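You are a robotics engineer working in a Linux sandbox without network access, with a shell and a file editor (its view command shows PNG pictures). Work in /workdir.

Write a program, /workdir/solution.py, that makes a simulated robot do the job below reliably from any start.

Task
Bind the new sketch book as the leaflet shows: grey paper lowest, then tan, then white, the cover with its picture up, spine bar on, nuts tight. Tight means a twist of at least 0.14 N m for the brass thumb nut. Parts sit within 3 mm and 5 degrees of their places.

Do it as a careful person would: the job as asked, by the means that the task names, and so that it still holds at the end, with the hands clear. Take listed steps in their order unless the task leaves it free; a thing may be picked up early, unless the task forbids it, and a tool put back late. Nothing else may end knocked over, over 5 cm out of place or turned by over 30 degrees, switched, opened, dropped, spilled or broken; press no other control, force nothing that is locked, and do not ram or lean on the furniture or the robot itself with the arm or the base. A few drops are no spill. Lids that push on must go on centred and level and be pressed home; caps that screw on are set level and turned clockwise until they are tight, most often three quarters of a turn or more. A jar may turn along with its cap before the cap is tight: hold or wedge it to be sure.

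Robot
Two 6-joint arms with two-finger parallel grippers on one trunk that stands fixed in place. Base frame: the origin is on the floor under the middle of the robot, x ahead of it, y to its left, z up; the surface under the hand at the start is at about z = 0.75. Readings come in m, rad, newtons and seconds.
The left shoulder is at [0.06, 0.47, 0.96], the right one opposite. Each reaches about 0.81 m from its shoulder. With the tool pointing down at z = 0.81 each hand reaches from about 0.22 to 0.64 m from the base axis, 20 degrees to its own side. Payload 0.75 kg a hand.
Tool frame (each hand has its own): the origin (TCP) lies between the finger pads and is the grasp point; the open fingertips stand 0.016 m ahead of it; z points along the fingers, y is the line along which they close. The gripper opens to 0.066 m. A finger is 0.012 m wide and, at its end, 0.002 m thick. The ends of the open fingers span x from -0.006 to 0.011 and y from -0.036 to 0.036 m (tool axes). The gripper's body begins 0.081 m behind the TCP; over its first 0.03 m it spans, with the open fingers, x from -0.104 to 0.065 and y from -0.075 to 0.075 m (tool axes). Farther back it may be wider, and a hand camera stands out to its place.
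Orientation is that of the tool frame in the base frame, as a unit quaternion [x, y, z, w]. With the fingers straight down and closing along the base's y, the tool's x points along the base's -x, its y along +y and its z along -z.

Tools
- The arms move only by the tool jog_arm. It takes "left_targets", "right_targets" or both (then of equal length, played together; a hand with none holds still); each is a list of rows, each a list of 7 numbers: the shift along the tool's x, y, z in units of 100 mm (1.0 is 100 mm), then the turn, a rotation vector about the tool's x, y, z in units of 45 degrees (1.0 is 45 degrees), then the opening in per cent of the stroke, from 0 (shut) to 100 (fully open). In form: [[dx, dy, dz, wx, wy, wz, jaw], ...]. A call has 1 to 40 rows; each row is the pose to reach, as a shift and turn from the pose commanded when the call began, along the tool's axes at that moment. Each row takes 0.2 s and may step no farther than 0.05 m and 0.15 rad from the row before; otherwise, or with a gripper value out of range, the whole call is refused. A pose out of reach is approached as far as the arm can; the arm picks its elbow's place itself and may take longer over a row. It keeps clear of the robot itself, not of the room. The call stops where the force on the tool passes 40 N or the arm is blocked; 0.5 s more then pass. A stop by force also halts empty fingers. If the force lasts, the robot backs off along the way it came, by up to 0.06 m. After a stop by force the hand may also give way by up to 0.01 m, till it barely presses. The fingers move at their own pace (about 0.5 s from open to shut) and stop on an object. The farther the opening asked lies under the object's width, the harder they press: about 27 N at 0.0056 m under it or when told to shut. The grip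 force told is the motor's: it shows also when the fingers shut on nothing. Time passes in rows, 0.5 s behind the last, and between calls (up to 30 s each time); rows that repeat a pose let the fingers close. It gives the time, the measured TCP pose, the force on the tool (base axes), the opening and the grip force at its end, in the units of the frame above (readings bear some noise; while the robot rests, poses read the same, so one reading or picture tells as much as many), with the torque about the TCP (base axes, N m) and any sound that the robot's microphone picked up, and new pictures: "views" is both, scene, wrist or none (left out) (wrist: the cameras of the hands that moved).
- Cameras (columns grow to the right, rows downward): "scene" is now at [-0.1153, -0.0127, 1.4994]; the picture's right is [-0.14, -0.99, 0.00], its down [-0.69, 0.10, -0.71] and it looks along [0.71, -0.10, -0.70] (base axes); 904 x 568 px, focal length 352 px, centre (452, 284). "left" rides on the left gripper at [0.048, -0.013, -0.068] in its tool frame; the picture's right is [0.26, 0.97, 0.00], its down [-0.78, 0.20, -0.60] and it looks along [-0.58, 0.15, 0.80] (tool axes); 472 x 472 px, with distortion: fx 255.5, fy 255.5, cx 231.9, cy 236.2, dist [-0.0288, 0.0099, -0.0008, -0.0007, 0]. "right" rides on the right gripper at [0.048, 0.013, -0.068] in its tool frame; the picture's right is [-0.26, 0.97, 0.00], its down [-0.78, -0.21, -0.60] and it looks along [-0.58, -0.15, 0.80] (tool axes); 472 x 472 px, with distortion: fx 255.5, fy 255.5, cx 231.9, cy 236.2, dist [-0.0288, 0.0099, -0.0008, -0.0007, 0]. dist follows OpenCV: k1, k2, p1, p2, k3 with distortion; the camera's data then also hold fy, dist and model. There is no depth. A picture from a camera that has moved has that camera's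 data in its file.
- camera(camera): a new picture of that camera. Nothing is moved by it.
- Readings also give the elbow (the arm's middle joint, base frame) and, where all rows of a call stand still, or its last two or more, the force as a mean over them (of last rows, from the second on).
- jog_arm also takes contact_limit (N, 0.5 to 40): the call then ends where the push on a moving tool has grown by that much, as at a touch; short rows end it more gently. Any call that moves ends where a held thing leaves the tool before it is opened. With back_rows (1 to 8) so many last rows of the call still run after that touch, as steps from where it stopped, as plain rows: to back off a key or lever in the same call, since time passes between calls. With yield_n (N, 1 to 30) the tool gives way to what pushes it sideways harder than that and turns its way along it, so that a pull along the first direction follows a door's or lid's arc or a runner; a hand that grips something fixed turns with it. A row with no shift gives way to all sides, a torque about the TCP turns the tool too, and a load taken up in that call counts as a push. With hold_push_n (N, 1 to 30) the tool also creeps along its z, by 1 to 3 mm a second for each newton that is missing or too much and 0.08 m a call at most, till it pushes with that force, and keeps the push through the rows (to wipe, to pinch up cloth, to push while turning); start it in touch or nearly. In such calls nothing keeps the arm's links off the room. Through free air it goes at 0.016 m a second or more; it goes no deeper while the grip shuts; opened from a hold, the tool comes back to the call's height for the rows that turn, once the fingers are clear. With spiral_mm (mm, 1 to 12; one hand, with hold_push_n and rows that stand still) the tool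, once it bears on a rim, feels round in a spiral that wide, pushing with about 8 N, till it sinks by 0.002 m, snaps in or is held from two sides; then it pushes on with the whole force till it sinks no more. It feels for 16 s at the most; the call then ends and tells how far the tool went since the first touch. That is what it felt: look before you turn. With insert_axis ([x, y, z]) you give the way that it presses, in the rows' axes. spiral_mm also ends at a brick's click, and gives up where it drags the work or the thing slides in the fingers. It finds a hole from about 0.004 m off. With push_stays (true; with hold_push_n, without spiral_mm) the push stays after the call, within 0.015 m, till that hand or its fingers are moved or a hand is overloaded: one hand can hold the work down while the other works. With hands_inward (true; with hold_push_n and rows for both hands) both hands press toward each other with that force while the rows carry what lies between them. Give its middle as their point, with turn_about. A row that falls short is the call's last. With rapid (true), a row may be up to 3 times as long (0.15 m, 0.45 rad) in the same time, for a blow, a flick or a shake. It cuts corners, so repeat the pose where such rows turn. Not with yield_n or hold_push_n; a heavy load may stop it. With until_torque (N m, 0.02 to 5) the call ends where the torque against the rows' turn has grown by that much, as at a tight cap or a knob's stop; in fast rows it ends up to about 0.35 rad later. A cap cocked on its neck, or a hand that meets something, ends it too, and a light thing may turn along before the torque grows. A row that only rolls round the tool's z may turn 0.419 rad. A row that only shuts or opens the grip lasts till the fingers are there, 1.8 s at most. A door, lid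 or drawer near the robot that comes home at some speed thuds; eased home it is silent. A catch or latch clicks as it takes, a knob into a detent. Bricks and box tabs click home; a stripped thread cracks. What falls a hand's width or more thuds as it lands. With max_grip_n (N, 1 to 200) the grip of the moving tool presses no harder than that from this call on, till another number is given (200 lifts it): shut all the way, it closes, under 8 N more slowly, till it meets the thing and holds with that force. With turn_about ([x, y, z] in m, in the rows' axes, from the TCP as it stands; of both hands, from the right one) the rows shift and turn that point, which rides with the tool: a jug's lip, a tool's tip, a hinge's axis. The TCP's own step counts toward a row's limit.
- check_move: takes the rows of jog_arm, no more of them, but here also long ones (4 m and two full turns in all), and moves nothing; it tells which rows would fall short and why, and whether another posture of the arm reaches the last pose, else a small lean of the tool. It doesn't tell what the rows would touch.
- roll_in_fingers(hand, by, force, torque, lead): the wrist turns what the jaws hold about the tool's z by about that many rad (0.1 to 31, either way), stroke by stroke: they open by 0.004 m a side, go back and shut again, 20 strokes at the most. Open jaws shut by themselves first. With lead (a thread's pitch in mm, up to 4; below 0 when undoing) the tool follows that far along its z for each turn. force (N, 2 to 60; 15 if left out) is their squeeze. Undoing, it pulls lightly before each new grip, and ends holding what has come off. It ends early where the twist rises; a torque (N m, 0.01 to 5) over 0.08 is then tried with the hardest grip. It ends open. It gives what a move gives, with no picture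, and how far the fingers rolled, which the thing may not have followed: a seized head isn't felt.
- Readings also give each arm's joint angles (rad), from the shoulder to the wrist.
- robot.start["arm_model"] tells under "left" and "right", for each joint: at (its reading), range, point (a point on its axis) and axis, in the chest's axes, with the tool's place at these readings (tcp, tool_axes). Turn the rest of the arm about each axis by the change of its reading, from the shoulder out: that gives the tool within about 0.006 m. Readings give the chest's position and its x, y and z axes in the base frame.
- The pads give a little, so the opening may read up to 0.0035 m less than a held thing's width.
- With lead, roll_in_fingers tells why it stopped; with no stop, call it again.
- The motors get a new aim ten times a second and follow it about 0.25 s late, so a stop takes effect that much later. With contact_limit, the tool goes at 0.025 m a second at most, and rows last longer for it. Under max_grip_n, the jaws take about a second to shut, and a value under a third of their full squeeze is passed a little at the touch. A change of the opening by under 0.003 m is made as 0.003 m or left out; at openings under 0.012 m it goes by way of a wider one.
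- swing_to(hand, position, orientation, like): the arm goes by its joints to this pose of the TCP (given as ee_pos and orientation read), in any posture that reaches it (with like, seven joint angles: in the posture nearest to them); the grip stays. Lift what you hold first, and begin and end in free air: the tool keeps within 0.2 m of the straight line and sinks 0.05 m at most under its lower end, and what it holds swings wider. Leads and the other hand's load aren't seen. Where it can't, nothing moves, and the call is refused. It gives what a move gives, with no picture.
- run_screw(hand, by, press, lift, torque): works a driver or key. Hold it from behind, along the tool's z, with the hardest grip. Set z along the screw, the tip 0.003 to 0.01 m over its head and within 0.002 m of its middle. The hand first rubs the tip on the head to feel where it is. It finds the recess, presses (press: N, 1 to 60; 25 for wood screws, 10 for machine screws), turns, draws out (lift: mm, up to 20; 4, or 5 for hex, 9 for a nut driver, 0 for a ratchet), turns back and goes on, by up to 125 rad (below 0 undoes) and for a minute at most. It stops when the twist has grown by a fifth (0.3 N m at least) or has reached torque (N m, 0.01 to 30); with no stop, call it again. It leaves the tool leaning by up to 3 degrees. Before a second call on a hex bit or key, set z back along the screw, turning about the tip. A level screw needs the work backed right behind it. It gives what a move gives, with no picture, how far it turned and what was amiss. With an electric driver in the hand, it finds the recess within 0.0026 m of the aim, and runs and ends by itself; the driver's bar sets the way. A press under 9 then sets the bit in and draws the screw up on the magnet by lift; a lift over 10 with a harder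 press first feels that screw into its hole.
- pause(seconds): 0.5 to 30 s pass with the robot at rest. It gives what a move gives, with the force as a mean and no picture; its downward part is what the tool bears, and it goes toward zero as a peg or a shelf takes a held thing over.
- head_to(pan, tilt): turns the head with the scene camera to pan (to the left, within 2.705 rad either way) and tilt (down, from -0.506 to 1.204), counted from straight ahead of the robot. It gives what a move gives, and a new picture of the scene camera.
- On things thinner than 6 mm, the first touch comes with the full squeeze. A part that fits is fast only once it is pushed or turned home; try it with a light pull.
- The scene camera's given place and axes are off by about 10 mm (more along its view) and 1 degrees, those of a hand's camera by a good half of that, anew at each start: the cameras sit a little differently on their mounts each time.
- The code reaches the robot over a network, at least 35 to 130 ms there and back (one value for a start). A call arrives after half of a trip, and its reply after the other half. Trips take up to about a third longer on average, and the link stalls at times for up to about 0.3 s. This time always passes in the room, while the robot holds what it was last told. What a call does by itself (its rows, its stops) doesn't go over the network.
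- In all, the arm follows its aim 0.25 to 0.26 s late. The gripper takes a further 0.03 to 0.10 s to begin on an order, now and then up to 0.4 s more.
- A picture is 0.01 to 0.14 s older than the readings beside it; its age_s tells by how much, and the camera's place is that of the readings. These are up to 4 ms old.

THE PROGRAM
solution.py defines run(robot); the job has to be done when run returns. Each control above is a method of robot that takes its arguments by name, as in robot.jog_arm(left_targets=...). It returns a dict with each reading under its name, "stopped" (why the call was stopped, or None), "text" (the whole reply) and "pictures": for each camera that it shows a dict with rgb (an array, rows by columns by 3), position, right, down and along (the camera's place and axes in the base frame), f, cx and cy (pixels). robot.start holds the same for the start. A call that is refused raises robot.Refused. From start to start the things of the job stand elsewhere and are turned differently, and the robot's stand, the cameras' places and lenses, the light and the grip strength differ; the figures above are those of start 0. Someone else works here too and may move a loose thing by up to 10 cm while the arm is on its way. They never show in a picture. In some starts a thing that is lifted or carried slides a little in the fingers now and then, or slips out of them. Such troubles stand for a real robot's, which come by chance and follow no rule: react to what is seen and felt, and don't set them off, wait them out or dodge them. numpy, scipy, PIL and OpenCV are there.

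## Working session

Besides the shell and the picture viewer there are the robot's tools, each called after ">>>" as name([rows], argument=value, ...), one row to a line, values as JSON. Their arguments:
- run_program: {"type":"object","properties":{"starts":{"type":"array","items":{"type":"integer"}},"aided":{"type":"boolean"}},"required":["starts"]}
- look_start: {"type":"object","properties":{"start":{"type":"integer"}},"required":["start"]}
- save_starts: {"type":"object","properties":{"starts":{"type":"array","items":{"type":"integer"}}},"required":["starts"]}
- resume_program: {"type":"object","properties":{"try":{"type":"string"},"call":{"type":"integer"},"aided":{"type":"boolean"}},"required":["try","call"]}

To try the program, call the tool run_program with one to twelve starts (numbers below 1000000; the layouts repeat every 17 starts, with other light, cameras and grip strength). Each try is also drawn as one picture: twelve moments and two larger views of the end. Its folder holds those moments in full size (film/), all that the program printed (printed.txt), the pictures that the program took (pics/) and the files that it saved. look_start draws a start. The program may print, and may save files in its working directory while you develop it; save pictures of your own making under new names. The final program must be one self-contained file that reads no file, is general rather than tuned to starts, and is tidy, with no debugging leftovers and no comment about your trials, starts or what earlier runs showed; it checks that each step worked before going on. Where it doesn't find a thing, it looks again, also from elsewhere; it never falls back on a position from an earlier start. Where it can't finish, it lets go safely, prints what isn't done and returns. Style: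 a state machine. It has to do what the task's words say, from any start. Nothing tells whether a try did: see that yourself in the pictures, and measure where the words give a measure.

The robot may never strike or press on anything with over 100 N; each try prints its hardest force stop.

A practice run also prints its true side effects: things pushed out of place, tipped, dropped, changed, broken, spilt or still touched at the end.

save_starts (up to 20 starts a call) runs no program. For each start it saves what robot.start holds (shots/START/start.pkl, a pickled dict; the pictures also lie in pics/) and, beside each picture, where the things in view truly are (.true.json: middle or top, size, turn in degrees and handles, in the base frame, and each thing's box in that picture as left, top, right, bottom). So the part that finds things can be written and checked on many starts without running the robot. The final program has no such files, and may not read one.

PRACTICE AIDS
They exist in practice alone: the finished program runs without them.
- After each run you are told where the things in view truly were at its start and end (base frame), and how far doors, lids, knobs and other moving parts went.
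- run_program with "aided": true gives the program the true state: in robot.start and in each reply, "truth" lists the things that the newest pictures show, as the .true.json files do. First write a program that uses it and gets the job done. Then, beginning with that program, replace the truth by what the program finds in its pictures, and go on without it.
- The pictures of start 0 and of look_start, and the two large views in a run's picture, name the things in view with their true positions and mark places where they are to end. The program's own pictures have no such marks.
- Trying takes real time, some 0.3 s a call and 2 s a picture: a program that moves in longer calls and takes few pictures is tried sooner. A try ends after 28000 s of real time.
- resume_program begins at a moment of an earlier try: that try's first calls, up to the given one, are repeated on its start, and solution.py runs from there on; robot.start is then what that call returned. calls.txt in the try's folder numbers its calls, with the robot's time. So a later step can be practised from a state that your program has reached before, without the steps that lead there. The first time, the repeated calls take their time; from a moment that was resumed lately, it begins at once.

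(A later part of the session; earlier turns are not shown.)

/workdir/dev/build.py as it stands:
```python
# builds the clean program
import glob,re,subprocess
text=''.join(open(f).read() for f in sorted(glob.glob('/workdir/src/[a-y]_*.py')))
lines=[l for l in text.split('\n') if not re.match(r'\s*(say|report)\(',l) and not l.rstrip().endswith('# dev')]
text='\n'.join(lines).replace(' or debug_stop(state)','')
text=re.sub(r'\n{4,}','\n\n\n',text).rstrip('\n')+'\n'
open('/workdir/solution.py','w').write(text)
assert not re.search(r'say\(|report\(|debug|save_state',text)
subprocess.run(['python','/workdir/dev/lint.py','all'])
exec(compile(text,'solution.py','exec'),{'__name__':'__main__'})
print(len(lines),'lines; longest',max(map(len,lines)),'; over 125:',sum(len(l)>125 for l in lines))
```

```bash
cd /workdir && sed -n 1,400p src/h_job.py
```

```text
# ------------------------------------------------------------------ the job

TABLE_HEIGHT = 0.75
TRAVEL_X, TRAVEL_Z = 0.08, 0.11
HEAD_POSES = ((0.0, 0.9), (-0.15, 0.8), (0.15, 1.0))
WATCH = shifted(0.005, 0.085, 0.14) @ turned(Z, -90) @ turned(Y, -15) @ DOWN       # the left hand over the posts
SIDE_VIEW = shifted(-0.002, 0.155, 0.085) @ turned(Z, -90) @ turned(Y, -20) @ DOWN
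LOOKOUTS = ((-0.13, 0.20, 0.22, 0), (0, 0.22, 0.22, 0), (-0.02, 0.11, 0.15, -40), (-0.08, 0.36, 0.22, 0),
            (-0.12, 0.06, 0.22, -60), (0.08, 0.32, 0.20, -20), (0.06, 0.10, 0.17, -70), (-0.05, 0.30, 0.25, 90))
CLEARINGS = ((-0.09, 0.24), (-0.08, 0.17), (-0.02, 0.255), (0.06, 0.24))
OVER_BOOK = shifted(z=0.11) @ turned(X, -40)      # a plate on its way to the posts
FINGERTIPS = shifted(-0.0043, 0, -0.016)      # the tool's pose from the middle of its fingertips
THREAD_TILT = 10                  # of a plate on the posts, which keeps the gripper's body off the board
LIFT = 0.265                      # takes a plate over its neighbours even if it has slid down in the fingers
NUT_OPENING, STROKE_OPENING, BAR_OPENING = 0.034, 0.030, 0.042
NUT_WIDTH, THREAD_PITCH, GRIP_Z, HOVER = 0.0198, 0.0008, 0.0588, 0.022
BOOK_PLAY = 0.0025                # how far the book may slide out of its jig before it is drawn back
STAY, PRESS = (0.5, 0.8), (1.15, 1.3)    # for Hand.lean_down
LONG_STROKE, HARD_STROKE = 5.4, 1.8      # rad
TIGHT_TWIST, FULL_TWIST = 0.17, 0.25     # readings, which include some 0.03 N m of the wrist's friction
MOST_STATES, MOST_TROUBLES, MOST_STROKES = 400, 25, 16


class Job(Bench):
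    """The state machine. Each state is a method that returns the next one, or raises Trouble."""

    def __init__(self, robot):
        super().__init__()
        self.link = Link(robot)
        self.left, self.right = Hand(self.link, "left"), Hand(self.link, "right")
        self.surveyed = False
        self.held = None           # the tool's pose in the frame of what it holds
        self.loose = None          # the pose of the thing that is to be picked up
        self.strokes = Counter()   # post -> hard strokes made on its nut
        self.troubles = 0

    @property
    def carrier(self):
        """The hand whose turn it is."""
        return self.right if self.part in PLATES else self.left

    @property
    def change(self):
        """From -1 to 1 and different after each trouble, so that no try is repeated exactly."""
        return math.sin(2 * self.troubles)

    @property
    def slid(self):
        """Whether a plate has slid so far in the fingers that the gripper's motor could meet those in the rack."""
        return self.part in PLATES and norm((self.held - self.part.hold)[:2, 3]) > 0.018

    def run(self):
        state = self.find_board
        for count in itertools.count():
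            say('==', state.__name__); save_state(self, state.__name__)
            try:
                state = state()
            except Trouble as trouble:
                print(f"{state.__name__}: {trouble}")
                say('TROUBLE', trouble)
                self.troubles += 1
                state = self.recover
            if state is None or debug_stop(state):
                return
            if count > MOST_STATES or self.troubles > MOST_TROUBLES:
                state = self.give_up

    # ---- the left hand's ways

    def travel(self, T, opening=0):
        """Takes the left hand to T. It turns and changes its opening where it is clear of the book and the leaflet."""
        hand = self.left
        up, over = (shifted(z=max(0, TRAVEL_Z - U[2, 3])) @ U for U in (hand.tool, T))
        start, end = (shifted(min(0, TRAVEL_X - U[0, 3])) @ U for U in (up, over))
        if norm(start - hand.tool) > 0.01:
            hand.withdraw(up, start, step=0.025)
        hand.opening = opening
        hand.swing(end)
        if norm(end - T) > 0:
            hand.move(over, T, step=0.025)

    def watch_from(self, T):
        """Takes the open left hand to T, unless it is there."""
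        if norm(to_twist(inv(self.left.tool) @ T)) > 0.02:
            self.travel(T, STROKE)
            self.left.settle(T, 0.003)

    def lookouts(self):
        """Pictures of the board from one place after another."""
        for x, y, z, way in LOOKOUTS:
            self.travel(self.left.within_reach(shifted(x, y, z) @ turned(Z, way) @ DOWN), STROKE)
            yield self.bearings(self.left, 2000)

    def choose(self, options, width, but=None, onward=()):
        """The cheapest of (cost, pose) options where the left hand has room, also on its way there and on; or None."""
        hand, obstacles = self.left, self.obstacles(but)
        for _, wanted in sorted(options, key=lambda option: option[0]):
            if hand.stretch(wanted) < REACH:
                T = self.off_ground(wanted, width)
                way = (T, T @ shifted(z=-0.035), shifted(z=0.035) @ T, *(shift @ T for shift in onward))
                if norm(T - wanted) < 0.006 and all(hand.fits(U, obstacles, width) for U in way):
                    return T
        return None

    def nudge(self, start, way, but=None):
        """Moves the left hand's shut fingertips from a point along a way, flat side first. False without room."""
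        hand = self.left
        poses = (pose(start) @ turned(Z, hand.outwards(start) + turn) @ turned(Y, -pitch)
                 @ turned(Z, roll) @ DOWN @ FINGERTIPS
                 for pitch in range(0, 51, 5) for turn in range(-60, 61, 10) for roll in range(-160, 181, 20))
        options = ((lean(T @ DOWN) - 30 * abs(T[:2, 1] @ unit(way[:2])), T) for T in poses)
        T = self.choose(options, 0, but, [shifted(*s * way[:2]) for s in (0.3, 0.6, 1)])
        if T is None:
            return False
        self.travel(T @ shifted(z=-0.03))
        self.bearings(hand, 1000)
        hand.move(T, step=0.01)
        hand.settle(T, 0.0015)
        hand.move(pose(way) @ T, step=0.004)
        hand.withdraw(hand.tool @ shifted(z=-0.03))
        return True

    # ---- states: getting to know the place

    def find_board(self):
        self.surveyed = False
        for hand, side in ((self.left, 1), (self.right, -1)):
            hand.start_afresh()
            hand.withdraw(shifted(z=max(0, 1.06 - hand.tool[2, 3])) @ hand.tool, step=0.035)
            hand.opening = STROKE
            hand.go([hand.solve(shifted(0.32, 0.58 * side, 1.06) @ DOWN)])
        pan, tilt = HEAD_POSES[self.troubles % len(HEAD_POSES)]
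        self.link.call("head_to", pan=pan, tilt=tilt)
        view = self.link.view("scene")
        guess = shifted(0.475, 0, TABLE_HEIGHT - TABLE_Z)
        fit = find(view, BOARD + self.stack[-1:], placed(guess, SURROUNDINGS + self.stack[:-1]), guess,
                   spread([0.05, 0.07, 0.01], [1, 1, 4]), 8000, 3)
        if fit.share < 0.45:
            raise Trouble("the board with the jig isn't found")
        eye = view.pose[:3, 3]
        middle = eye + rot(np.cross(fit.place[:3, 2], Z)) @ (fit.place[:3, 3] - eye)
        for hand in (self.left, self.right):
            hand.board = level(pose(middle, fit.place[:3, :3]), TABLE_HEIGHT - TABLE_Z)
            if not hand.learn_seat(hand.look(), [block((-2, 2), (-2, 2), (-0.1, TABLE_Z), TABLE.colour)]):
                raise Trouble(f"the {hand.side} camera doesn't see its fingers")
        return self.survey

    def survey(self):
        """Lets each hand learn its errors from several pictures of the board."""
        rounds = {self.right: (shifted(-0.14, -0.14, 0.28) @ turned(Y, -15),
                               shifted(-0.12, -0.12, 0.28) @ turned(Z, 50) @ turned(Y, -10),
                               shifted(-0.14, -0.27, 0.28)),
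                  self.left: (shifted(-0.13, 0.20, 0.22), shifted(0, 0.22, 0.22),
                              shifted(-0.02, 0.11, 0.15) @ turned(Z, -40))}
        for hand, poses in rounds.items():
            seen = 0
            for T in poses:
                hand.move(hand.within_reach(T @ DOWN))
                self.bearings(hand, 4000)
                seen += not hand.lost
            if seen < 2:
                raise Trouble(f"the {hand.side} camera doesn't find the board")
        return self.study_rack if len(self.rack) == len(PLATES) else self.take_up

    def study_rack(self):
        hand = self.right
        for x, y, z in ((-0.14, -0.27, 0.28), (-0.17, -0.29, 0.25), (-0.17, -0.24, 0.25)):
            hand.move(hand.within_reach(shifted(x, y, z) @ DOWN))
            rack = read_rack(self.bearings(hand, 4000), BOARD + SURROUNDINGS)
            if rack:
                self.rack = rack
                return self.take_up
        raise Trouble("the papers and the cover aren't told apart in the rack")

    def take_up(self):
        """Takes the work up with empty hands, by what is left to do."""
        self.surveyed = True
        if self.part is None:
            return self.check_posts
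        return self.take_plate if self.part.name in self.rack else self.check_part

    # ---- states: the papers and the cover

    def grasp_plate(self, place, offset=np.eye(4)):
        hand, part = self.right, self.part
        hand.move(place @ part.hold @ offset, step=0.015)
        hand.settle(place @ part.hold @ offset, 0.002)
        hand.grip(0)
        say('width', hand.width, self.link.now['right_finger_force'], tw(inv(place @ part.hold @ offset) @ hand.tool))
        if not hand.holds(part.size[2]):
            raise Trouble(f"the {part.name} isn't between the fingers")
        self.held = inv(place) @ hand.tool

    def take_plate(self):
        """Lifts the next plate out of the rack."""
        hand, part = self.right, self.part
        self.watch_from(WATCH)
        before = self.rack[part.name] @ part.hold @ shifted(z=-0.05)
        above = hand.solve(shifted(z=0.10) @ before, WRIST_UP)
        if above is None:
            raise Trouble(f"the {part.name} is out of reach")
        hand.opening = 0.030
        hand.go([above])
        hand.move(before)
        hand.settle(before, 0.003)
        view = self.bearings(hand, 2000, landmarks=self.rack_solids())
        for play, samples in ((RACK_PLAY, 600), (spread([0.015, 0.003, 0.004], [2, 2, 2]), 5000)):
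            fit = find(view, [part.solid], self.scenery(but=part), self.rack[part.name], play, samples)
            if fit.share > 0.6:
                break
        say('in rack', tw(inv(self.rack[part.name]) @ fit.place), round(fit.share, 2))
        if hand.lost or fit.share < 0.4:
            raise Trouble(f"the {part.name} isn't seen in the rack")
        self.grasp_plate(fit.place)
        hand.move(shifted(z=0.04) @ fit.place @ part.hold, step=0.01)
        hand.move(shifted(z=LIFT) @ fit.place @ part.hold, step=0.025)
        if not hand.holds(part.size[2]):
            raise Trouble(f"the {part.name} has left the fingers")
        return self.carry_plate

    def retake_plate(self):
        """Takes a plate again that hangs on the tip of a post, with its near edge in the air."""
        hand, offset = self.right, shifted(z=0.015 - self.part.grip[0]) @ turned(X, 4)
        before = self.loose @ self.part.hold @ offset @ shifted(z=-0.045)
        hand.opening = 0.015
        hand.move(shifted(z=0.05) @ before, before)
        hand.settle(before, 0.0015)
        self.grasp_plate(self.loose, offset)
        return self.thread_part

    def regrip_plate(self):
        """Stands a plate that has slid on the board beside the book, and takes it again at the right place."""
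        hand, standing = self.right, shifted(-0.01, 0, -RACK_Z) @ self.part.in_rack(-0.14)
        above = shifted(z=0.065) @ standing
        hand.move(OVER_BOOK @ self.held, above @ self.held, shifted(z=0.02) @ standing @ self.held, step=0.02)
        self.watch_part(wide=True)
        hand.lower(shifted(z=-0.001) @ standing @ self.held, 0.002)
        hand.grip(0.012)
        self.grasp_plate(standing)
        hand.move(above @ self.held, OVER_BOOK @ self.held, step=0.02)
        return self.bring_plate

    def watch_part(self, wide=False):
        """The pose of the held plate or bar as the left hand's camera sees it. It may have slid in the fingers."""
        hand, part = self.carrier, self.part
        if not hand.holds(part.size[1 if part is BAR else 2]):
            raise Trouble(f"the {part.name} has left the fingers")
        guess, fingers = hand.tool @ inv(self.held), placed(hand.tool, Finger.pair(hand.width))
        view = self.bearings(self.left, 600 * (hand is self.left), fingers + [part.solid.at(guess)])
        guess, fingers = hand.tool @ inv(self.held), placed(hand.tool, Finger.pair(hand.width))
        search = functools.partial(find, view, [part.solid], self.scenery(but=part) + fingers)
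        fit = Fit(guess) if wide else search(guess, spread(0.002, 1))
        for slide, turn, samples in ((0.012, 8, 12000), (0.03, 12, 30000)):
            if fit.share < 0.6:
                rough = search(guess, adjoint(self.held) @ spread([slide, 0.003, slide], [2.5, turn, 2.5]), samples)
                hole_by_hole = [search(rough.place @ shifted(x), spread(0.003, 1.5)) for x in POST_X]
                fit = max(fit, rough, *hole_by_hole, key=lambda fit: fit.share * fit.count)
                say('in hand', tw(inv(guess) @ fit.place), round(fit.share, 2), ((inv(fit.place) @ hand.tool)[:3, 3] * 1000).round(1))
        if fit.share < 0.5:
            raise Trouble(f"the {part.name} isn't seen in the hand")
        self.held = inv(fit.place) @ hand.tool
        return fit.place

    def carry_plate(self):
        self.rack.pop(self.part.name, None)
        self.right.move(shifted(-0.01, -0.12, LIFT) @ turned(X, -70) @ self.held, OVER_BOOK @ self.held, step=0.025)
        return self.bring_plate

    def bring_plate(self):
        """Measures the book and the plate over it, and brings the holes near the posts."""
        plate = [self.part.solid.at(OVER_BOOK)]
        self.find_book(self.bearings(self.left, 600, plate, trust_book=False), plate)
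        self.watch_part(wide=True)
        if self.slid:
            return self.regrip_plate
        self.right.move(self.book @ shifted(0, 0.05, 0.085) @ turned(X, -15) @ self.held, step=0.015)
        return self.thread_part

    def thread_part(self):
        """Steers the three holes onto the posts. Where the part stays on their tips, it tries a little to the side."""
        hand, aside, stalls = self.carrier, np.zeros(3), 0
        tilt, aim = turned(X, 0 if self.part is BAR else -THREAD_TILT), 0.005
        for _ in range(40):
            holes = (apply(inv(self.book) @ self.watch_part(), np.outer(POST_X, X))
                     - [[x, POST_Y, TIP_Z] for x in POST_X])
            high = holes[:, 2].max()
            say('holes', (holes * 1000).round(1).tolist(), 'aim', round(aim * 1000, 1), 'aside', (aside * 1000).round(1), self.link.now[hand.side + '_wrist_force'])
            if high < -0.005:
                return self.release_bar if self.part is BAR else self.release_plate
            if self.slid:
                raise Trouble(f"the {self.part.name} has slid in the fingers, or the board has moved")
            if aim < -0.003 and high > -0.002:
                stalls += 1
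                aside = rot(Z * 2.4 * stalls) @ X * 0.0008 * math.sqrt(stalls // 2)
            miss = norm((holes - aside)[:, :2], axis=1).max()
            if miss < 0.0015 or high < -0.002:
                aim = max(high - 0.005, -0.008)
            else:
                aim = 0.004 if miss > 0.003 else min(max(high, 0.001), 0.003)
            hand.move(self.on_post(0, TIP_Z + aim) @ pose(aside) @ tilt @ self.held, step=0.01)
        raise Trouble(f"the {self.part.name} doesn't go onto the posts")

    def release_plate(self):
        """Opens as far as the lower finger stays off the stack, and draws the fingers out sideways.

        The cover lies so high that it would tip off a post that way, so the fingers leave it over its free end.
        """
        hand = self.right
        over = (hand.tool @ shifted(z=0.016))[:2, 3] + np.array(COVER.size[:2]) / 2
        hand.grip(np.clip(2 * (hand.tool[2, 3] - self.stack_z - 0.5 * over[0]), 0.018, STROKE), rows=4)
        self.held = None
        out = (shifted(y=-over[1] - 0.025) if self.part is COVER else shifted(x=-over[0] - 0.018)) @ hand.tool
        hand.move(out, step=0.008)
        hand.withdraw(shifted(-0.01, 0, 0.05) @ out, shifted(-0.01, 0, 0.22) @ out @ turned(Z, -45), step=0.035)
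        return self.check_part

    def wipe_plate(self):
        """Wipes a plate that has swivelled onto the jig's rim back into its place."""
        here, there = (apply(T, [0, -0.08, self.part.size[2]]) for T in (self.loose, self.on_post(0, self.stack_z)))
        self.nudge(here, np.array([np.clip(3 * (there[0] - here[0]), -0.006, 0.006), -0.004, -0.007]))
        raise Trouble(f"the {self.part.name} had to be wiped into its place")

    def check_part(self):
        """Looks whether the part lies flat in its place."""
        part = self.part
        for T in (WATCH, SIDE_VIEW, shifted(-0.03, 0, 0.04) @ WATCH):
            self.watch_from(T)
            lying = [part.solid.at(self.on_post(0, self.stack_z))]
            view = self.bearings(self.left, 600 * (part is BAR), lying, trust_book=False)
            self.find_posts(view, lying)
            seat = self.on_post(0, self.stack_z)
            fit = find(view, [part.solid], self.scenery(), seat, spread([0.001, 0.002, 0.004], [2, 2, 1]))
            miss = inv(seat) @ fit.place
            say('seated', tw(miss), round(fit.share, 2))
            if part in PLATES and not shows_colour(view, self.scenery() + lying, part.colour, self.stack[-1].colour):
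                continue
            if (fit.share > 0.6 and norm(miss[:2, 3]) < 0.003 and abs(miss[2, 3]) < 0.0025
                    and lean(miss) < 1.3 + (part is BAR)):
                break
            if fit.share > 0.7 and part in PLATES and miss[2, 3] > 0.001:
                self.loose = fit.place
                return self.retake_plate if (miss @ part.hold)[2, 3] > 0.014 else self.wipe_plate
        else:
            if part is BAR:
                return self.find_bar
            raise Trouble(f"the {part.name} doesn't lie in its place")
        fit = find(view, [part.solid], self.scenery(), seat, spread([0.0007, 0.0007, 0], [0, 0, 0.7]), 0)
        if part is COVER and not shows_picture(view, fit.place):
            print("The cover's picture isn't up.")
            return self.give_up
        self.stack.append(part.solid.at(inv(self.book) @ fit.place))
        return self.take_plate if self.part in PLATES else self.find_bar if self.part else self.find_nuts

    # ---- states: the spine bar

    def find_bar(self):
        self.right.go([np.r_[0.2, self.right.angles[1:]]])
        for view in self.lookouts():
            self.spots, self.loose = self.loose_nuts(view), spot_bar(view, self.scenery())
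            if self.loose is not None:
                return self.take_bar
        raise Trouble("the spine bar isn't found")

    def take_bar(self):
        hand, options = self.left, []
        for end, pitch in itertools.product((0, 180), range(-35, 30, 5)):
            hold = turned(Y, pitch) @ DOWN @ shifted(-0.004, 0, -0.014)
            if hand.stretch(self.on_post(0, TIP_Z + 0.02) @ hold) < REACH:
                bar = self.loose @ turned(Z, end)
                options.append((abs(pitch + 10 + 10 * self.change) + abs(heading(bar)), bar @ hold))
        grasp = self.choose(options, BAR_OPENING)
        if grasp is None:
            raise Trouble("the hand has no room to take the spine bar")
        bar = self.loose @ turned(Z, 180 * ((inv(self.loose) @ grasp)[0, 0] > 0))
        hold = inv(bar) @ grasp
        self.travel(grasp @ shifted(z=-0.035), BAR_OPENING)
        for back in (0.012, 0):
            view = self.bearings(hand, 1500, [BAR.solid.at(bar)])
            fit = find(view, [BAR.solid], self.scenery(), bar, spread([0.002, 0.002, 0.001], 1))
            say('bar', tw(bar), tw(fit.place), round(fit.share, 2))
            if fit.share < 0.55:
                raise Trouble("the spine bar isn't where it was seen")
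            bar = fit.place
            hand.move(bar @ hold @ shifted(z=-back), step=0.015)
        hand.settle(bar @ hold, 0.0015)
        hand.grip(0)
        say('width', hand.width)
        if not hand.holds(BAR.size[1]):
            raise Trouble("the spine bar isn't between the fingers")
        self.held = inv(bar) @ hand.tool
        return self.carry_bar

    def carry_bar(self):
        self.travel(self.on_post(0, TIP_Z + 0.015) @ self.held)
        self.watch_part(wide=True)
        return self.thread_part

    def release_bar(self):
        hand = self.left
        hand.move(self.on_post(0, self.stack_z + 0.004) @ self.held, step=0.005)
```

```bash
cd /workdir && sed -n 400,800p src/h_job.py
```

```text
        hand.move(self.on_post(0, self.stack_z + 0.004) @ self.held, step=0.005)
        hand.grip(BAR_OPENING)
        self.held = None
        hand.withdraw(hand.tool @ shifted(z=-0.05))
        return self.check_part

    # ---- states: fetching a nut

    def find_nuts(self):
        self.spots = []
        for count, view in enumerate(self.lookouts()):
            self.spots += [p for p in self.loose_nuts(view) if all(norm(p - q) > 0.02 for q in self.spots)]
            if len(self.spots) >= len(self.free_posts) and count >= self.troubles % 4:
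                break
        say('spots', np.round(self.spots, 3).tolist())
        if not self.spots:
            raise Trouble("no loose nut is found")
        self.spots.sort(key=lambda p: self.left.stretch(pose(p) @ DOWN))
        self.spots.insert(0, self.spots.pop(self.troubles % len(self.spots)))
        return self.study_nut

    def nut_views(self, spot, turn_wanted, earlier):
        """Poses for a close picture of a nut, cheapest where it is in plain sight from a new side."""
        for turn, height, pitch in itertools.product(range(-120, 121, 15), (0.05, 0.07, 0.09), range(0, -41, -10)):
            T = (pose(spot) @ turned(Z, self.left.outwards(spot) + turn) @ turned(Y, pitch) @ DOWN
                 @ shifted(0.035, 0, -height))
            eye = (T @ self.left.mount)[:3, 3]
            if self.left.stretch(T) < REACH and all(norm(np.cross(unit(eye - spot), unit(other - spot))) > 0.3
                                                    for other in earlier):
                yield abs(turn - turn_wanted) + 1000 * height + 0.5 * abs(pitch) + 800 * self.hidden(spot, eye), T

    def study_nut(self):
        """Looks at the first loose nut from two sides to see how it lies."""
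        hand, sights = self.left, []
        for side in (-1, 1):
            spot, earlier = self.spots[0], [view.pose[:3, 3] for view, _ in sights]
            T = self.choose(self.nut_views(spot, 55 * side + 30 * self.change, earlier), STROKE, spot)
            if T is None:
                raise Trouble("the hand has no room to look at a nut")
            self.travel(T, STROKE)
            view = self.bearings(hand, 1500)
            self.spots[0] = min(self.loose_nuts(view), key=lambda p: norm(p - spot), default=spot + 1)
            if norm(self.spots[0] - spot) > 0.025:
                raise Trouble("a nut isn't where it was seen")
            sights.append((view, self.spots[0]))
        self.loose = resting_nut(sights, self.scenery())
        if self.loose is None:
            raise Trouble("it isn't plain how a nut lies")
        return self.take_nut

    def over_nut(self, nut, tips):
        """The left tool's pose round a nut with its tips at a height, leaning as far as the arm's reach needs."""
        head = apply(nut, [0, 0, 0.002])
        for pitch in range(30):
            T = (pose(head) @ turned(Z, self.left.outwards(head)) @ turned(Y, -pitch) @ DOWN
                 @ shifted(z=head[2] - tips - 0.016 - 0.0001 * pitch))
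            if self.left.stretch(T) < REACH:
                break
        return T

    def nut_grasps(self, slants):
        """Grasps of the nut, cheapest where it needs the least turning before it can go on the farthest free post."""
        wanted = -lean(self.over_nut(self.on_post(max(self.free_posts), ON_TIP_Z + HOVER), ON_TIP_Z + HOVER) @ DOWN)
        tilt, head = lean(self.loose), apply(self.loose, [0, 0, 0.002])
        outwards, top = self.left.outwards(head), math.atan2(self.loose[1, 2], self.loose[0, 2]) / DEG
        ways = ([(top, tilt), (top + 180, -tilt)] if 10 < tilt < 170
                else [(outwards + turn, tilt) for turn in range(-170, 171, 10)])
        for (way, tilt), pitch, slant in itertools.product(ways, range(-40, 39, 2), slants):
            cost = 0.03 * abs((way - outwards - 60 * self.change + 180) % 360 - 180) + 10 * abs(slant)
            if abs(tilt) < 10:
                cost += abs(pitch - wanted) + 10 * (pitch > wanted + 0.5)
            else:
                cost += (2 * max(0, abs(pitch - tilt) - 39) + 0.1 * max(abs(pitch), abs(pitch - tilt))
                         + 3 * (pitch < -20))
            yield cost, (pose(head) @ turned(Z, way) @ turned(Y, pitch) @ turned(X, slant) @ DOWN
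                         @ shifted(-0.003, 0, -0.012))

    def sight_nut(self):
        """Corrects the loose nut's pose by a picture. Returns whether it shows there."""
        fit = find_nut(self.bearings(self.left, 1000), self.scenery(), self.loose, samples=300)
        say('nut', tw(inv(self.loose) @ fit.place), round(fit.share, 2))
        if fit.share > 0.45:
            self.loose = fit.place
        return fit.share > 0.45

    def take_nut(self):
        """Grasps the nut. With little room the fingers take it aslant, and it is set down in the open first."""
        hand = self.left
        for opening, slants in ((NUT_OPENING, [0]), (NUT_WIDTH + 0.008, range(-24, 25, 8))):
            grasp = self.choose(self.nut_grasps(slants), opening, self.loose[:3, 3])
            if grasp is not None:
                break
        else:
            return self.rake_nut
        self.travel(grasp @ shifted(z=-0.03), opening)
        hold = inv(self.loose) @ grasp
        for back in (0.008, 0):
            if not self.sight_nut() and self.hidden(self.loose[:3, 3], hand.camera[:3, 3]) < 0.3:
                raise Trouble("the nut isn't where it was seen")
            hand.move(self.loose @ hold @ shifted(z=-back), step=0.012)
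        hand.settle(self.loose @ hold, 0.0013, 5)
        hand.grip(0)
        say('width', hand.width)
        if not hand.holds(NUT_WIDTH):
            raise Trouble("the nut isn't between the fingers")
        self.sight_nut()
        self.held = inv(self.loose) @ hand.tool
        say('in hand', tw(inv(hold) @ self.held), (inv(self.held)[:3, 3] * 1000).round(1), 'pitch', round(lean(hand.tool @ DOWN)))
        del self.spots[0]
        return self.carry_nut if lean(self.loose) < 10 and abs(hold[2, 1]) < 0.1 else self.right_nut

    def rake_nut(self):
        """Rakes a nut out of a corner where it can't be grasped, with the shut fingertips behind it."""
        middle = self.loose[:3, 3]
        ring = np.array([rot(Z * degrees * DEG) @ X for degrees in range(0, 360, 10)])

        def blocked(way):
            swept = np.vstack([middle + s * way + r * ring
                               for s, r in ((0.25, 0.009), (0.5, 0.011), (0.75, 0.015), (1, 0.02))])
            return np.mean(ground(self.obstacles(middle), swept[:, :2]) > middle[2])

        ways = sorted(0.06 * ring, key=lambda way: 2 * blocked(way) + self.left.stretch(pose(middle + way) @ DOWN))
        if any(self.nudge(middle - 0.35 * way - 0.002 * Z, way, middle) for way in ways[:6]):
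            raise Trouble("a nut had to be raked out of a corner")
        raise Trouble("the hand has no room to take a nut")

    def right_nut(self):
        """Sets the nut down in the open, as nearly upright as the wrist can turn it."""
        hand, options = self.left, []
        for (x, y), turn, pitch in itertools.product(CLEARINGS, range(-150, 151, 30), range(-40, 39, 2)):
            spot = np.array([x, y, 0])
            T = pose(spot) @ turned(Z, hand.outwards(spot) + turn) @ turned(Y, pitch) @ DOWN @ shifted(z=-0.012)
            nut = T @ inv(self.held)
            lowest = min(solid.at(nut).lowest() for solid in NUT)
            crowded = any(norm(p[:2] - spot[:2]) < 0.06 for p in self.spots)
            cost = lean(nut) + 0.03 * abs(turn) + 2 * CLEARINGS.index((x, y)) + 100 * crowded
            options.append((cost, shifted(z=max(0.0005 - lowest, 0.005)) @ T))
        T = self.choose(options, NUT_OPENING)
        if T is None:
            raise Trouble("the hand has no room to set a nut down")
        self.travel(shifted(z=0.025) @ T)
        self.bearings(hand, 1000, placed(hand.tool @ inv(self.held), NUT))
        if not hand.holds(NUT_WIDTH):
            raise Trouble("the nut has left the fingers")
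        hand.move(shifted(z=0.005) @ T, step=0.01)
        hand.settle(T, 0.0015, 5)
        self.spots.insert(0, (hand.tool @ inv(self.held))[:3, 3])
        say('set down', tw(hand.tool @ inv(self.held)), 'lean', lean(hand.tool @ inv(self.held)))
        hand.grip(NUT_OPENING)
        self.held = None
        hand.withdraw(hand.tool @ shifted(z=-0.03), step=0.012)
        return self.study_nut

    def carry_nut(self):
        """Brings the nut near the farthest free post that it can reach, to where the camera sees all the posts."""
        hand = self.left
        hold = turned(Z, -heading(self.held @ DOWN)) @ self.held
        for x, turn in itertools.product(sorted(self.free_posts, reverse=True), (0, 150)):
            above = self.on_post(x, ON_TIP_Z + HOVER)
            outwards = hand.outwards(above[:3, 3])
            way = turned(Z, outwards + turn - heading(self.book))
            T = above @ way @ hold
            if hand.stretch(T) < REACH + 0.004 and hand.solve(T) is not None:
                self.post, self.held = x, way @ hold
                self.travel(pose(rot(Z * outwards * DEG) @ [-0.025, 0, 0.025]) @ T)
                return self.seat_nut
        return self.right_nut

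    def watch_held_nut(self):
        """A picture and the held nut's pose in it. It may have slid in the fingers."""
        hand = self.left
        if not hand.holds(NUT_WIDTH):
            raise Trouble("the nut has left the fingers")
        view = self.bearings(hand, 400, placed(hand.tool @ inv(self.held), NUT))
        guess = hand.tool @ inv(self.held)
        fit = find(view, NUT, self.scenery(), guess, spread([0.0015, 0.0015, 0.001], 0), 300, 3)
        say('   slid', tw(inv(guess) @ fit.place), round(fit.share, 2))
        if fit.share < 0.55:
            sigma = adjoint(self.held) @ spread([0.003, 0.0005, 0.003], [2, 12, 0])
            wide = find(view, NUT, self.scenery(), guess, sigma, 3000, 3)
            say('   slid wide', tw(inv(guess) @ wide.place), round(wide.share, 2))
            fit = wide if wide.share > fit.share + 0.15 else fit
        if fit.share < 0.4:
            raise Trouble("the nut isn't seen in the fingers")
        self.held = inv(fit.place) @ hand.tool
        return view, fit.place

    def seat_nut(self):
        """Steers the nut onto the tip of its post. A picture tells its miss best across the line of sight."""
        hand, aim, presses = self.left, 0.008, 0
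        view, nut = self.watch_held_nut()
        self.find_posts(view, placed(nut, NUT))
        hand.move(self.on_post(self.post, ON_TIP_Z + HOVER) @ self.held, step=0.015)
        for _ in range(18):
            hand.move(self.on_post(self.post, ON_TIP_Z + aim) @ self.held, step=0.008)
            view, nut = self.watch_held_nut()
            miss, sight = (nut - self.on_post(self.post, ON_TIP_Z))[:3, 3], unit((nut - view.pose)[:3, 3])
            say('nut-post', (miss * 1000).round(1), 'aim', aim * 1000, self.link.now['left_wrist_force'], 'across %.1f along %.1f' % (norm(np.cross(miss, sight)) * 1000, miss @ sight * 1000))
            presses += aim < 0
            if aim < 0 and (math.hypot(norm(np.cross(miss, sight)), miss @ sight / 2)
                            < min(0.0015 + 0.0001 * presses, 0.0022)):
                self.heights[self.post], self.held = ON_TIP_Z, None
                self.leave_nut()
                return self.turn_nut
            stuck = aim < 0 and presses % 3 == 0
            aim = -0.002 if not stuck and norm(miss[:2]) < (0.004 if miss[2] < 0.003 else 0.0015) else 0.008
        raise Trouble("the nut doesn't go onto its post")

    # ---- states: screwing a nut down

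    def leave_nut(self):
        self.left.grip(STROKE_OPENING, 2)
        self.left.withdraw(self.left.tool @ shifted(z=self.left.tool[2, 3] - 0.086), step=0.012)

    def watch_screwed_nut(self):
        """Measures where the book lies. Returns the pose of the nut on its post."""
        height = self.heights[self.post]
        nut = placed(self.on_post(self.post, height), NUT)
        view = self.bearings(self.left, 400, nut, trust_book=False)
        self.find_book(view, nut, play=0)
        seen = nut_on_post(view, self.scenery(), self.on_post(self.post, height), 0.0015, 0.3)
        if seen is None:
            raise Trouble("the nut isn't seen on its post")
        sight = seen[:3, 3] - view.pose[:3, 3]
        say('nut on post', ((seen[:3, 3] + sight * (height - seen[2, 3]) / sight[2]) * 1000).round(1), 0)
        return pose(sight * (height - seen[2, 3]) / sight[2]) @ seen

    def grip_nut(self, roll, squeeze, inside):
        """Turns the open hand back to a roll and takes the nut again, so far inside the pads.

        Until it is surely on the thread, the nut is pressed onto its post.
        """
        hand, height = self.left, self.heights[self.post]
        fresh = height > ON_TIP_Z - THREAD_PITCH
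        T = self.over_nut(self.on_post(self.post, height), 0.070)
        if lean(inv(T) @ hand.tool) > 2 or norm((T - hand.tool)[:3, 3]) > 0.01:
            hand.swing(T)
        hand.roll(roll - hand.angles[5])
        T = self.over_nut(self.watch_screwed_nut(), max(GRIP_Z, height - 0.003))
        hand.lower(shifted(y=0.0007) @ T @ turned(Z, heading(inv(T) @ hand.tool)) @ shifted(-inside),
                   0.0011 if fresh else 0.0015)
        report(self, 'low')
        hand.opening = NUT_WIDTH - squeeze
        hand.lean_down(*STAY, rows=2)
        if not hand.holds(NUT_WIDTH, 0.002):
            raise Trouble("the nut on the post isn't between the fingers")
        if fresh:
            hand.lean_down(*PRESS)
        elif self.book[1, 3] < -BOOK_PLAY:
            hand.move(shifted(y=-self.book[1, 3]) @ hand.tool, step=0.005)
            hand.lean_down(*STAY)
            self.book[1, 3] = 0
        report(self, 'shut')

    def turn_nut(self):
        """One long stroke with a light grip. The last one ends short of where the nut bears on the bar."""
        hand = self.left
        left_over = (self.heights[self.post] - SEATED_Z) / THREAD_PITCH * 2 * math.pi
        if left_over < HARD_STROKE / 3:
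            return self.tighten_nut
        stroke = min(LONG_STROKE, left_over)
        self.grip_nut(-stroke / 2, 0.003, 0.001)
        start = hand.angles[5]  # dev
        hand.roll(stroke, 0.3)
        self.heights[self.post] -= stroke / (2 * math.pi) * THREAD_PITCH
        report(self, 'turned %.2f firm 0 height %.1f' % (hand.angles[5] - start, self.heights[self.post] * 1000))
        self.leave_nut()
        return self.turn_nut

    def tighten_nut(self):
        """Turns the nut on in small steps with the hardest grip, until the twist is full or the stroke is over.

        A hand that leans also works against the post, which adds to the reading.
        """
        hand, twists = self.left, [0]
        self.grip_nut(-HARD_STROKE / 2, 0.0073, 0.003)
        self.strokes[self.post] += 1
        excess = 0.002 * lean(hand.tool @ DOWN)
        full, tight = FULL_TWIST + 2 * excess, max(TIGHT_TWIST, 0.22 - 0.01 * self.strokes[self.post]) + excess
        while (hand.holds(NUT_WIDTH, 0.002) and twists[-1] < full and hand.angles[5] < HARD_STROKE / 2
               and len(twists) < 30):
            hand.roll(np.clip((full + 0.03 - twists[-1]) / 2, 0.04, 0.1))
            twists.append(hand.twist)
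        report(self, 'turned %.2f firm %d height %.1f' % (hand.angles[5] + 0.9, max(twists) > tight, self.heights[self.post] * 1000))
        say('   twists', np.round(twists, 2).tolist())
        self.leave_nut()
        self.firm[self.post] += int(max(twists) > tight)
        return self.check_posts

    def check_posts(self):
        """Looks from the side which posts bear a nut and how far down it is, and picks what to do next.

        Once all nuts are on, each is tightened again, since its neighbours may have relieved it.
        """
        hand, self.post = self.left, None
        self.travel(self.book @ shifted(y=0.008 * self.change) @ SIDE_VIEW, STROKE)
        view = self.bearings(hand, 1500)
        self.find_book(view)
        reckoned, self.heights = self.heights, {}
        for x in POST_X:
            nut = nut_on_post(view, self.scenery(), self.on_post(x, (SEATED_Z + ON_TIP_Z) / 2), 0.0007, 0.45)
            if nut is not None and nut[2, 3] > reckoned.get(x, 0) + 0.0009 + 0.0001 * self.strokes[x]:
                self.heights[x], self.firm[x] = nut[2, 3], 0
            elif nut is not None or self.firm[x]:
                self.heights[x] = reckoned[x]
        say('on posts', self.heights, dict(self.firm), dict(self.strokes))
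        due = [x for x in self.heights if self.firm[x] < (1 if self.free_posts else 2)]
        if not due and not self.free_posts and self.book[1, 3] < -BOOK_PLAY and self.firm[0] < 4:
            due = [0]
        if not due:
            return self.find_nuts if self.free_posts else self.finish
        self.post = min(due, key=lambda x: (self.firm[x], -x))
        if self.strokes[self.post] >= MOST_STROKES:
            return self.give_up
        self.travel(self.over_nut(self.on_post(self.post, self.heights[self.post]), 0.070), STROKE_OPENING)
        return self.turn_nut

    # ---- states: the end, and mishaps

    def finish(self):
        self.travel(shifted(-0.1, 0.25, 0.25) @ DOWN, STROKE)
        print("The sketch book is bound.")

    def recover(self):
        """Goes on after a trouble, by what the hand holds and whether the hands still know where the board is."""
        if not self.surveyed:
            return self.find_board
        hand, part = self.carrier, self.part
        hand.doubt_board(0.002)
        if self.held is not None and hand.holds(part.size[1 if part is BAR else 2] if part else NUT_WIDTH):
            if part is None and norm((hand.tool @ inv(self.held)
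                                      - self.on_post(self.post or 0, ON_TIP_Z))[:3, 3]) > 0.004:
                return self.right_nut
            if part:
                hand.withdraw(shifted(z=0.05) @ hand.tool, step=0.01)
                if part is BAR:
                    return self.carry_bar
                hand.move(OVER_BOOK @ self.held, step=0.015)
                return self.bring_plate
        if self.held is not None or hand.opening < STROKE:
            self.let_go(hand)
        return self.find_board if max(self.left.lost, self.right.lost) > 2 else self.take_up

    def let_go(self, hand):
        """Opens the hand where it is and draws it back."""
        self.held = None
        hand.grip(max(hand.opening, min(STROKE, hand.width + 0.012)))
        hand.withdraw(hand.tool @ shifted(z=-0.05), step=0.015)

    def give_up(self):
        """Lowers what is held onto what lies under it, lets go and tells what isn't done."""
        hand = self.carrier
        try:
            if self.held is not None:
                solids = placed(hand.tool @ inv(self.held), [self.part.solid] if self.part else NUT)
                points = np.vstack([solid.outline(-Z)[0] for solid in solids]
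                                   + [apply(hand.tool, hand_skin(hand.width))])
                gap = (points[:, 2] - np.maximum(ground(self.scenery(), points[:, :2]), TABLE_Z)).min()
                hand.move(shifted(z=min(0, 0.001 - gap)) @ hand.tool, step=0.01)
            if self.surveyed:
                self.let_go(hand)
                hand.withdraw(shifted(z=0.08) @ hand.tool)
        except Trouble as trouble:
            print(f"give_up: {trouble}")
        missing = [f"the {part.name} isn't on" for part in PARTS[len(self.stack) - 1:]]
        print("Not done: "
              + ", ".join(missing + [f"{sum(not self.firm[x] for x in POST_X)} of the nuts aren't tight."]))


def run(robot):
    Job(robot).run()
```

```bash
cd /workdir && cat dev/z_debug.py dev/x2.py dev/mk.sh dev/res.sh dev/embed.py dev/ed.py; cat dev/sum.sh; ls runs | tail -30; ls runs/058_start82; head -5 runs/058_start82/calls.txt
```

```text
import pickle,time,os
np.set_printoptions(precision=4,suppress=True,linewidth=170)
def tw(T):
    t=to_twist(T); return '[%s | %s]'%(' '.join('%.1f'%x for x in t[:3]*1000),' '.join('%.1f'%x for x in t[3:]/DEG))
DBG=dict(n=0,fits=[],link=None,moves=[])
_view=Link.view
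def view_(self,camera):
    v=_view(self,camera); DBG['n']+=1; v.n=DBG['n']; v.cam=camera; DBG['link']=self
    pickle.dump(dict(rgb=v.rgb,focal=v.focal,centre=v.centre,dist=v.dist,pose=v.pose),open('v%03d.pkl'%v.n,'wb')); return v
Link.view=view_
_call=Link.call
def call_(self,name,**kw):
    DBG['calls']=DBG.get('calls',0)+1
    r=_call(self,name,**kw)
    if r.get('stopped'): say('   STOPPED',name,r['stopped'])
    if 'sound' in r['text'] or 'heard' in r['text']: say('   SOUND',[l for l in r['text'].split('\n') if 'sound' in l or 'heard' in l])
    return r
Link.call=call_
_locate=locate
def plain(s): return (s.corners,) if isinstance(s,Finger) else (s.place,s.size,s.colour,s.round,s.holes)
def locate(view,model,others,guess,sigma,*a,**k):
    fit=_locate(view,model,others,guess,sigma,*a,**k)
    n=getattr(view,'n',0)
    if not hasattr(view,'saved'):
        view.saved=True; pickle.dump(dict(rgb=view.rgb,focal=view.focal,centre=view.centre,dist=view.dist,pose=view.pose),open('v%03d.pkl'%n,'wb'))
    DBG['fits'].append(dict(n=n,model=[plain(s) for s in model],others=[plain(s) for s in others],guess=guess,sigma=sigma,pose=view.pose,place=fit.place.copy(),share=fit.share,mask=np.packbits(view.mask),a=a,k=k))
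    if True: (print if DBG.get('verbose',False) else DBG.setdefault('log',[]).append)('    fit %d v%d %s %d solids share %.2f n %d cost %.1f moved %s'%(len(DBG['fits'])-1,n,getattr(view,'cam','')[:1],len(model),fit.share,fit.count,fit.cost,tw(inv(guess)@fit.place)))
    return fit
_play=Hand.play
def play_(self,commands):
    q0,c0=self.angles,self.command.copy(); r=_play(self,commands)
    DBG['moves'].append(dict(side=self.side,q0=q0,c0=c0,q=self.angles,c=self.command.copy(),n=len(commands),t=self.link.now['time_s'],w=self.width)); return r
Hand.play=play_
def dump():
    open('log.txt','w').write('\n'.join(DBG.get('log',[]))+'\n')
    pickle.dump(DBG.get('truths',{}),open('truths.pkl','wb')); pickle.dump(DBG['fits'],open('fits.pkl','wb')); pickle.dump(DBG['moves'],open('moves.pkl','wb'))
def say(*a): DBG.setdefault('log',[]).append(' '.join(map(str,('[%d %.0fs]'%(DBG.get('calls',0),DBG['link'].now['time_s'] if DBG['link'] else 0),*a))))
def debug_stop(state):
    DBG['nstates']=DBG.get('nstates',0)+1
    if state.__name__ in DBG.get('until',()) or DBG['nstates']>=DBG.get('maxn',9999):
        save_state(state.__self__,state.__name__); return True
def report(self,what):
    h,n=self.left,self.link.now
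    say('  ',what,'tip',((inv(self.on_post(self.post,0))@h.tool@shifted(z=0.016))[:3,3]*1000).round(1),'lean %.1f'%lean(h.tool@DOWN),'j6 %.2f'%h.angles[5],'w %.1f'%(h.width*1000),n['left_finger_force'],'F',n['left_wrist_force'],'Tz %.2f'%np.dot(n['left_torque'],-h.tool[:3,2]))
def state_of(job):
    return dict(book=job.book,rack=job.rack,stack=[plain(p) for p in job.stack],held=job.held,hands={h.side:{k:v for k,v in h.__dict__.items() if k!='link'} for h in(job.left,job.right)},extra={k:v for k,v in job.__dict__.items() if k not in('link','left','right','book','rack','stack','held') and not callable(v)})
def restore(job,s):
    job.book,job.rack,job.held=s['book'],s['rack'],s['held']; job.stack=[Solid(*t) for t in s['stack']]
    job.__dict__.update(s['extra'])
    for h in(job.left,job.right): h.__dict__.update(s['hands'][h.side])
def save_state(job,name):
    pickle.dump((state_of(job),name),open('state%03d.pkl'%DBG.get('calls',0),'wb'))
def truth_hook():
    call=Link.call
    def c2(self,name,**kw):
        r=call(self,name,**kw)
        if name=='camera' and r.get('truth') and DBG.get('truth',True):
            DBG.setdefault('truths',{})[DBG['n']+1]=r['truth']
            say('     truth',' '.join('%s%s y%s t%s'%(x['name'][:4],x['centre'],x['yaw'],x['tilt']) for x in r['truth'] if x['name'][:4] in DBG.get('show',('bras','back','spin'))))
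        return r
    Link.call=c2
def run(robot):
    job=Job(robot); DBG['link']=job.link; truth_hook()
    try: job.run()
    finally: dump()
#!/bin/bash
cd /workdir; cat src/[a-y]_*.py "$@" > solution.py; python dev/lint.py; python -c "exec(open('solution.py').read())"
#!/bin/bash
# res.sh RUN CALL [FROM] [UNTIL] [MAXN]
cd /workdir; python dev/embed.py $1 $2; echo "FROM='$3'; UNTIL='$4'.split(','); MAXN=${5:-999}" >> dev/st.py; dev/mk.sh dev/z_debug.py dev/st.py dev/x3.py
# embed.py RUN CALL -> dev/st.py
import sys,glob,base64,zlib
d=sorted(glob.glob('/workdir/runs/%s*'%sys.argv[1]))[0]; n=int(sys.argv[2])
open('/workdir/dev/st.py','w').write("import base64,zlib\nSTATE,STATE_NAME=pickle.loads(zlib.decompress(base64.b64decode(%r)))\nDBG['calls']=%d\n"%(base64.b64encode(zlib.compress(open(d+'/state%03d.pkl'%n,'rb').read())).decode(),n))
import re
def sub(f,a,b,n=1):
    s=open('/workdir/src/'+f).read(); assert s.count(a)>=1,(f,a); assert n!=1 or s.count(a)==1,(f,a,s.count(a)); open('/workdir/src/'+f,'w').write(s.replace(a,b))
def body(f,name,new,indent='    '):
    s=open('/workdir/src/'+f).read()
    m=re.search(r'^%sdef %s\(.*?(?=\n\n%s(def |@|# ----)|\n\n\n|\Z)'%(indent,name,indent),s,re.S|re.M); assert m,name
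    open('/workdir/src/'+f,'w').write(s[:m.start()]+new.strip('\n')+('\n' if m.end()==len(s) else '')+s[m.end():])
#!/bin/bash
for d in /workdir/runs/$1*; do echo "#### $d"; grep "==\|TROUBLE\|STOPPED\|SOUND\|twists\|spots\|rest \|not placed" $d/log.txt | sed 's/np.float64//g; s/stopped in row//' | awk '/== turn_nut/{n++; next} /== (carry|bring|release|thread|check_part|take_plate|recover|survey|study_rack|find_board)/{next} {if(n){printf "turn x%d | ",n;n=0}; printf "%s | ", substr($0,1,130)} END{print ""}' | sed 's/ [0-9]*s\] */] /g; s/== //g'; done
057_start71
057_start72
057_start73
057_start74
057_start75
057_start76
057_start77
057_start78
057_start79
057_start80
058_start81
058_start82
058_start83
058_start84
058_start85
058_start86
058_start87
058_start88
058_start89
058_start90
058_start91
058_start92
059_start82
059_start83
059_start84
059_start85
059_start87
060_start84
061_start84
reg
calls.txt
film
film.png
pics
printed.txt
solution.py
1 0.8 s jog_arm
2 3.4 s jog_arm
3 4.1 s jog_arm
4 5.5 s jog_arm
5 6.6 s head_to
```

```bash
cd /workdir && grep -l -E "(paper|cover) has left the fingers" runs/*/printed.txt runs/*/log.txt 2>/dev/null | xargs -n1 dirname | sort -u | while read d; do echo "$d: $(grep -h -E '(paper|cover) has left the fingers' $d/printed.txt | head -3 | cut -c1-90 | tr '\n' '|') END: $(tail -1 $d/printed.txt | cut -c1-80)"; done; echo; grep -l "out of reach, approached" runs/*/* 2>/dev/null | head -20
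```

```text
runs/058_start83: bring_plate: the front cover has left the fingers| END: Not done: the front cover isn't on, the spine bar isn't on, 3 of the nuts aren't

runs/003_start0/h.pkl
runs/003_start0/i.pkl
runs/003_start0/j.pkl
runs/003_start0/k.pkl
runs/061_start84/printed.txt
```

```bash
cd /workdir && python dev/build.py | tail -3; for d in runs/0[3-6]*; do t=$(grep -h -E "Not done" $d/printed.txt 2>/dev/null | head -1 | cut -c1-50); if [ -n "$t" ]; then echo "$d: $t || $(grep -v -E '^(Not done|$)' $d/printed.txt | head -2 | cut -c1-90 | tr '\n' '|')"; fi; done
```

```text
unused: ['run']
unused attrs: []
1921 lines; longest 120 ; over 125: 0
runs/031_start2: Not done: the front cover isn't on, the spine bar  || check_part: the front cover doesn't lie in its place|
runs/031_start6: Not done: the front cover isn't on, the spine bar  || check_part: the front cover doesn't lie in its place|
runs/031_start9: Not done: the front cover isn't on, the spine bar  || check_part: the front cover doesn't lie in its place|
runs/035_start14: Not done: the grey paper isn't on, the tan paper i || check_part: the grey paper doesn't lie in its place|
runs/043_start33: Not done: the white paper isn't on, the front cove || take_plate: the white paper isn't between the fingers|take_plate: the white paper isn't between the fingers|
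runs/045_start11: Not done: the tan paper isn't on, the white paper  || carry_plate: the right arm was stopped: stopped in row 12 (right hand): the held thing lef|check_part: the tan paper doesn't lie in its place|
runs/050_start49: Not done: 1 of the nuts aren't tight. || study_nut: a nut isn't where it was seen|turn_nut: the nut isn't seen on its post|
runs/050_start53: Not done: 1 of the nuts aren't tight. || carry_nut: the left arm was stopped: stopped in row 5 (left hand): the held thing left the|turn_nut: the nut on the post isn't between the fingers|
runs/051_start53: Not done: 2 of the nuts aren't tight. || carry_nut: the left arm was stopped: stopped in row 6 (left hand): the held thing left the|seat_nut: the nut doesn't go onto its post|
runs/052_start63: Not done: the front cover isn't on, the spine bar  || wipe_plate: the grey paper had to be wiped into its place|regrip_plate: the right arm was stopped: stopped in row 19 (right hand): the held thing le|
runs/058_start82: Not done: the front cover isn't on, the spine bar  || carry_plate: the right arm was stopped: stopped in row 10 (right hand): the held thing lef|check_part: the front cover doesn't lie in its place|
runs/058_start83: Not done: the front cover isn't on, the spine bar  || wipe_plate: the grey paper had to be wiped into its place|take_plate: the right arm was stopped: stopped in row 7 (right hand): the held thing left |
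runs/058_start84: Not done: the tan paper isn't on, the white paper  || thread_part: the tan paper doesn't go onto the posts|thread_part: the tan paper doesn't go onto the posts|
runs/058_start87: Not done: 2 of the nuts aren't tight. || seat_nut: the nut doesn't go onto its post|right_nut: the left arm was stopped: stopped in row 3 (left hand): the force on the tool p|
runs/059_start84: Not done: the tan paper isn't on, the white paper  || thread_part: the tan paper doesn't go onto the posts|thread_part: the tan paper doesn't go onto the posts|
```

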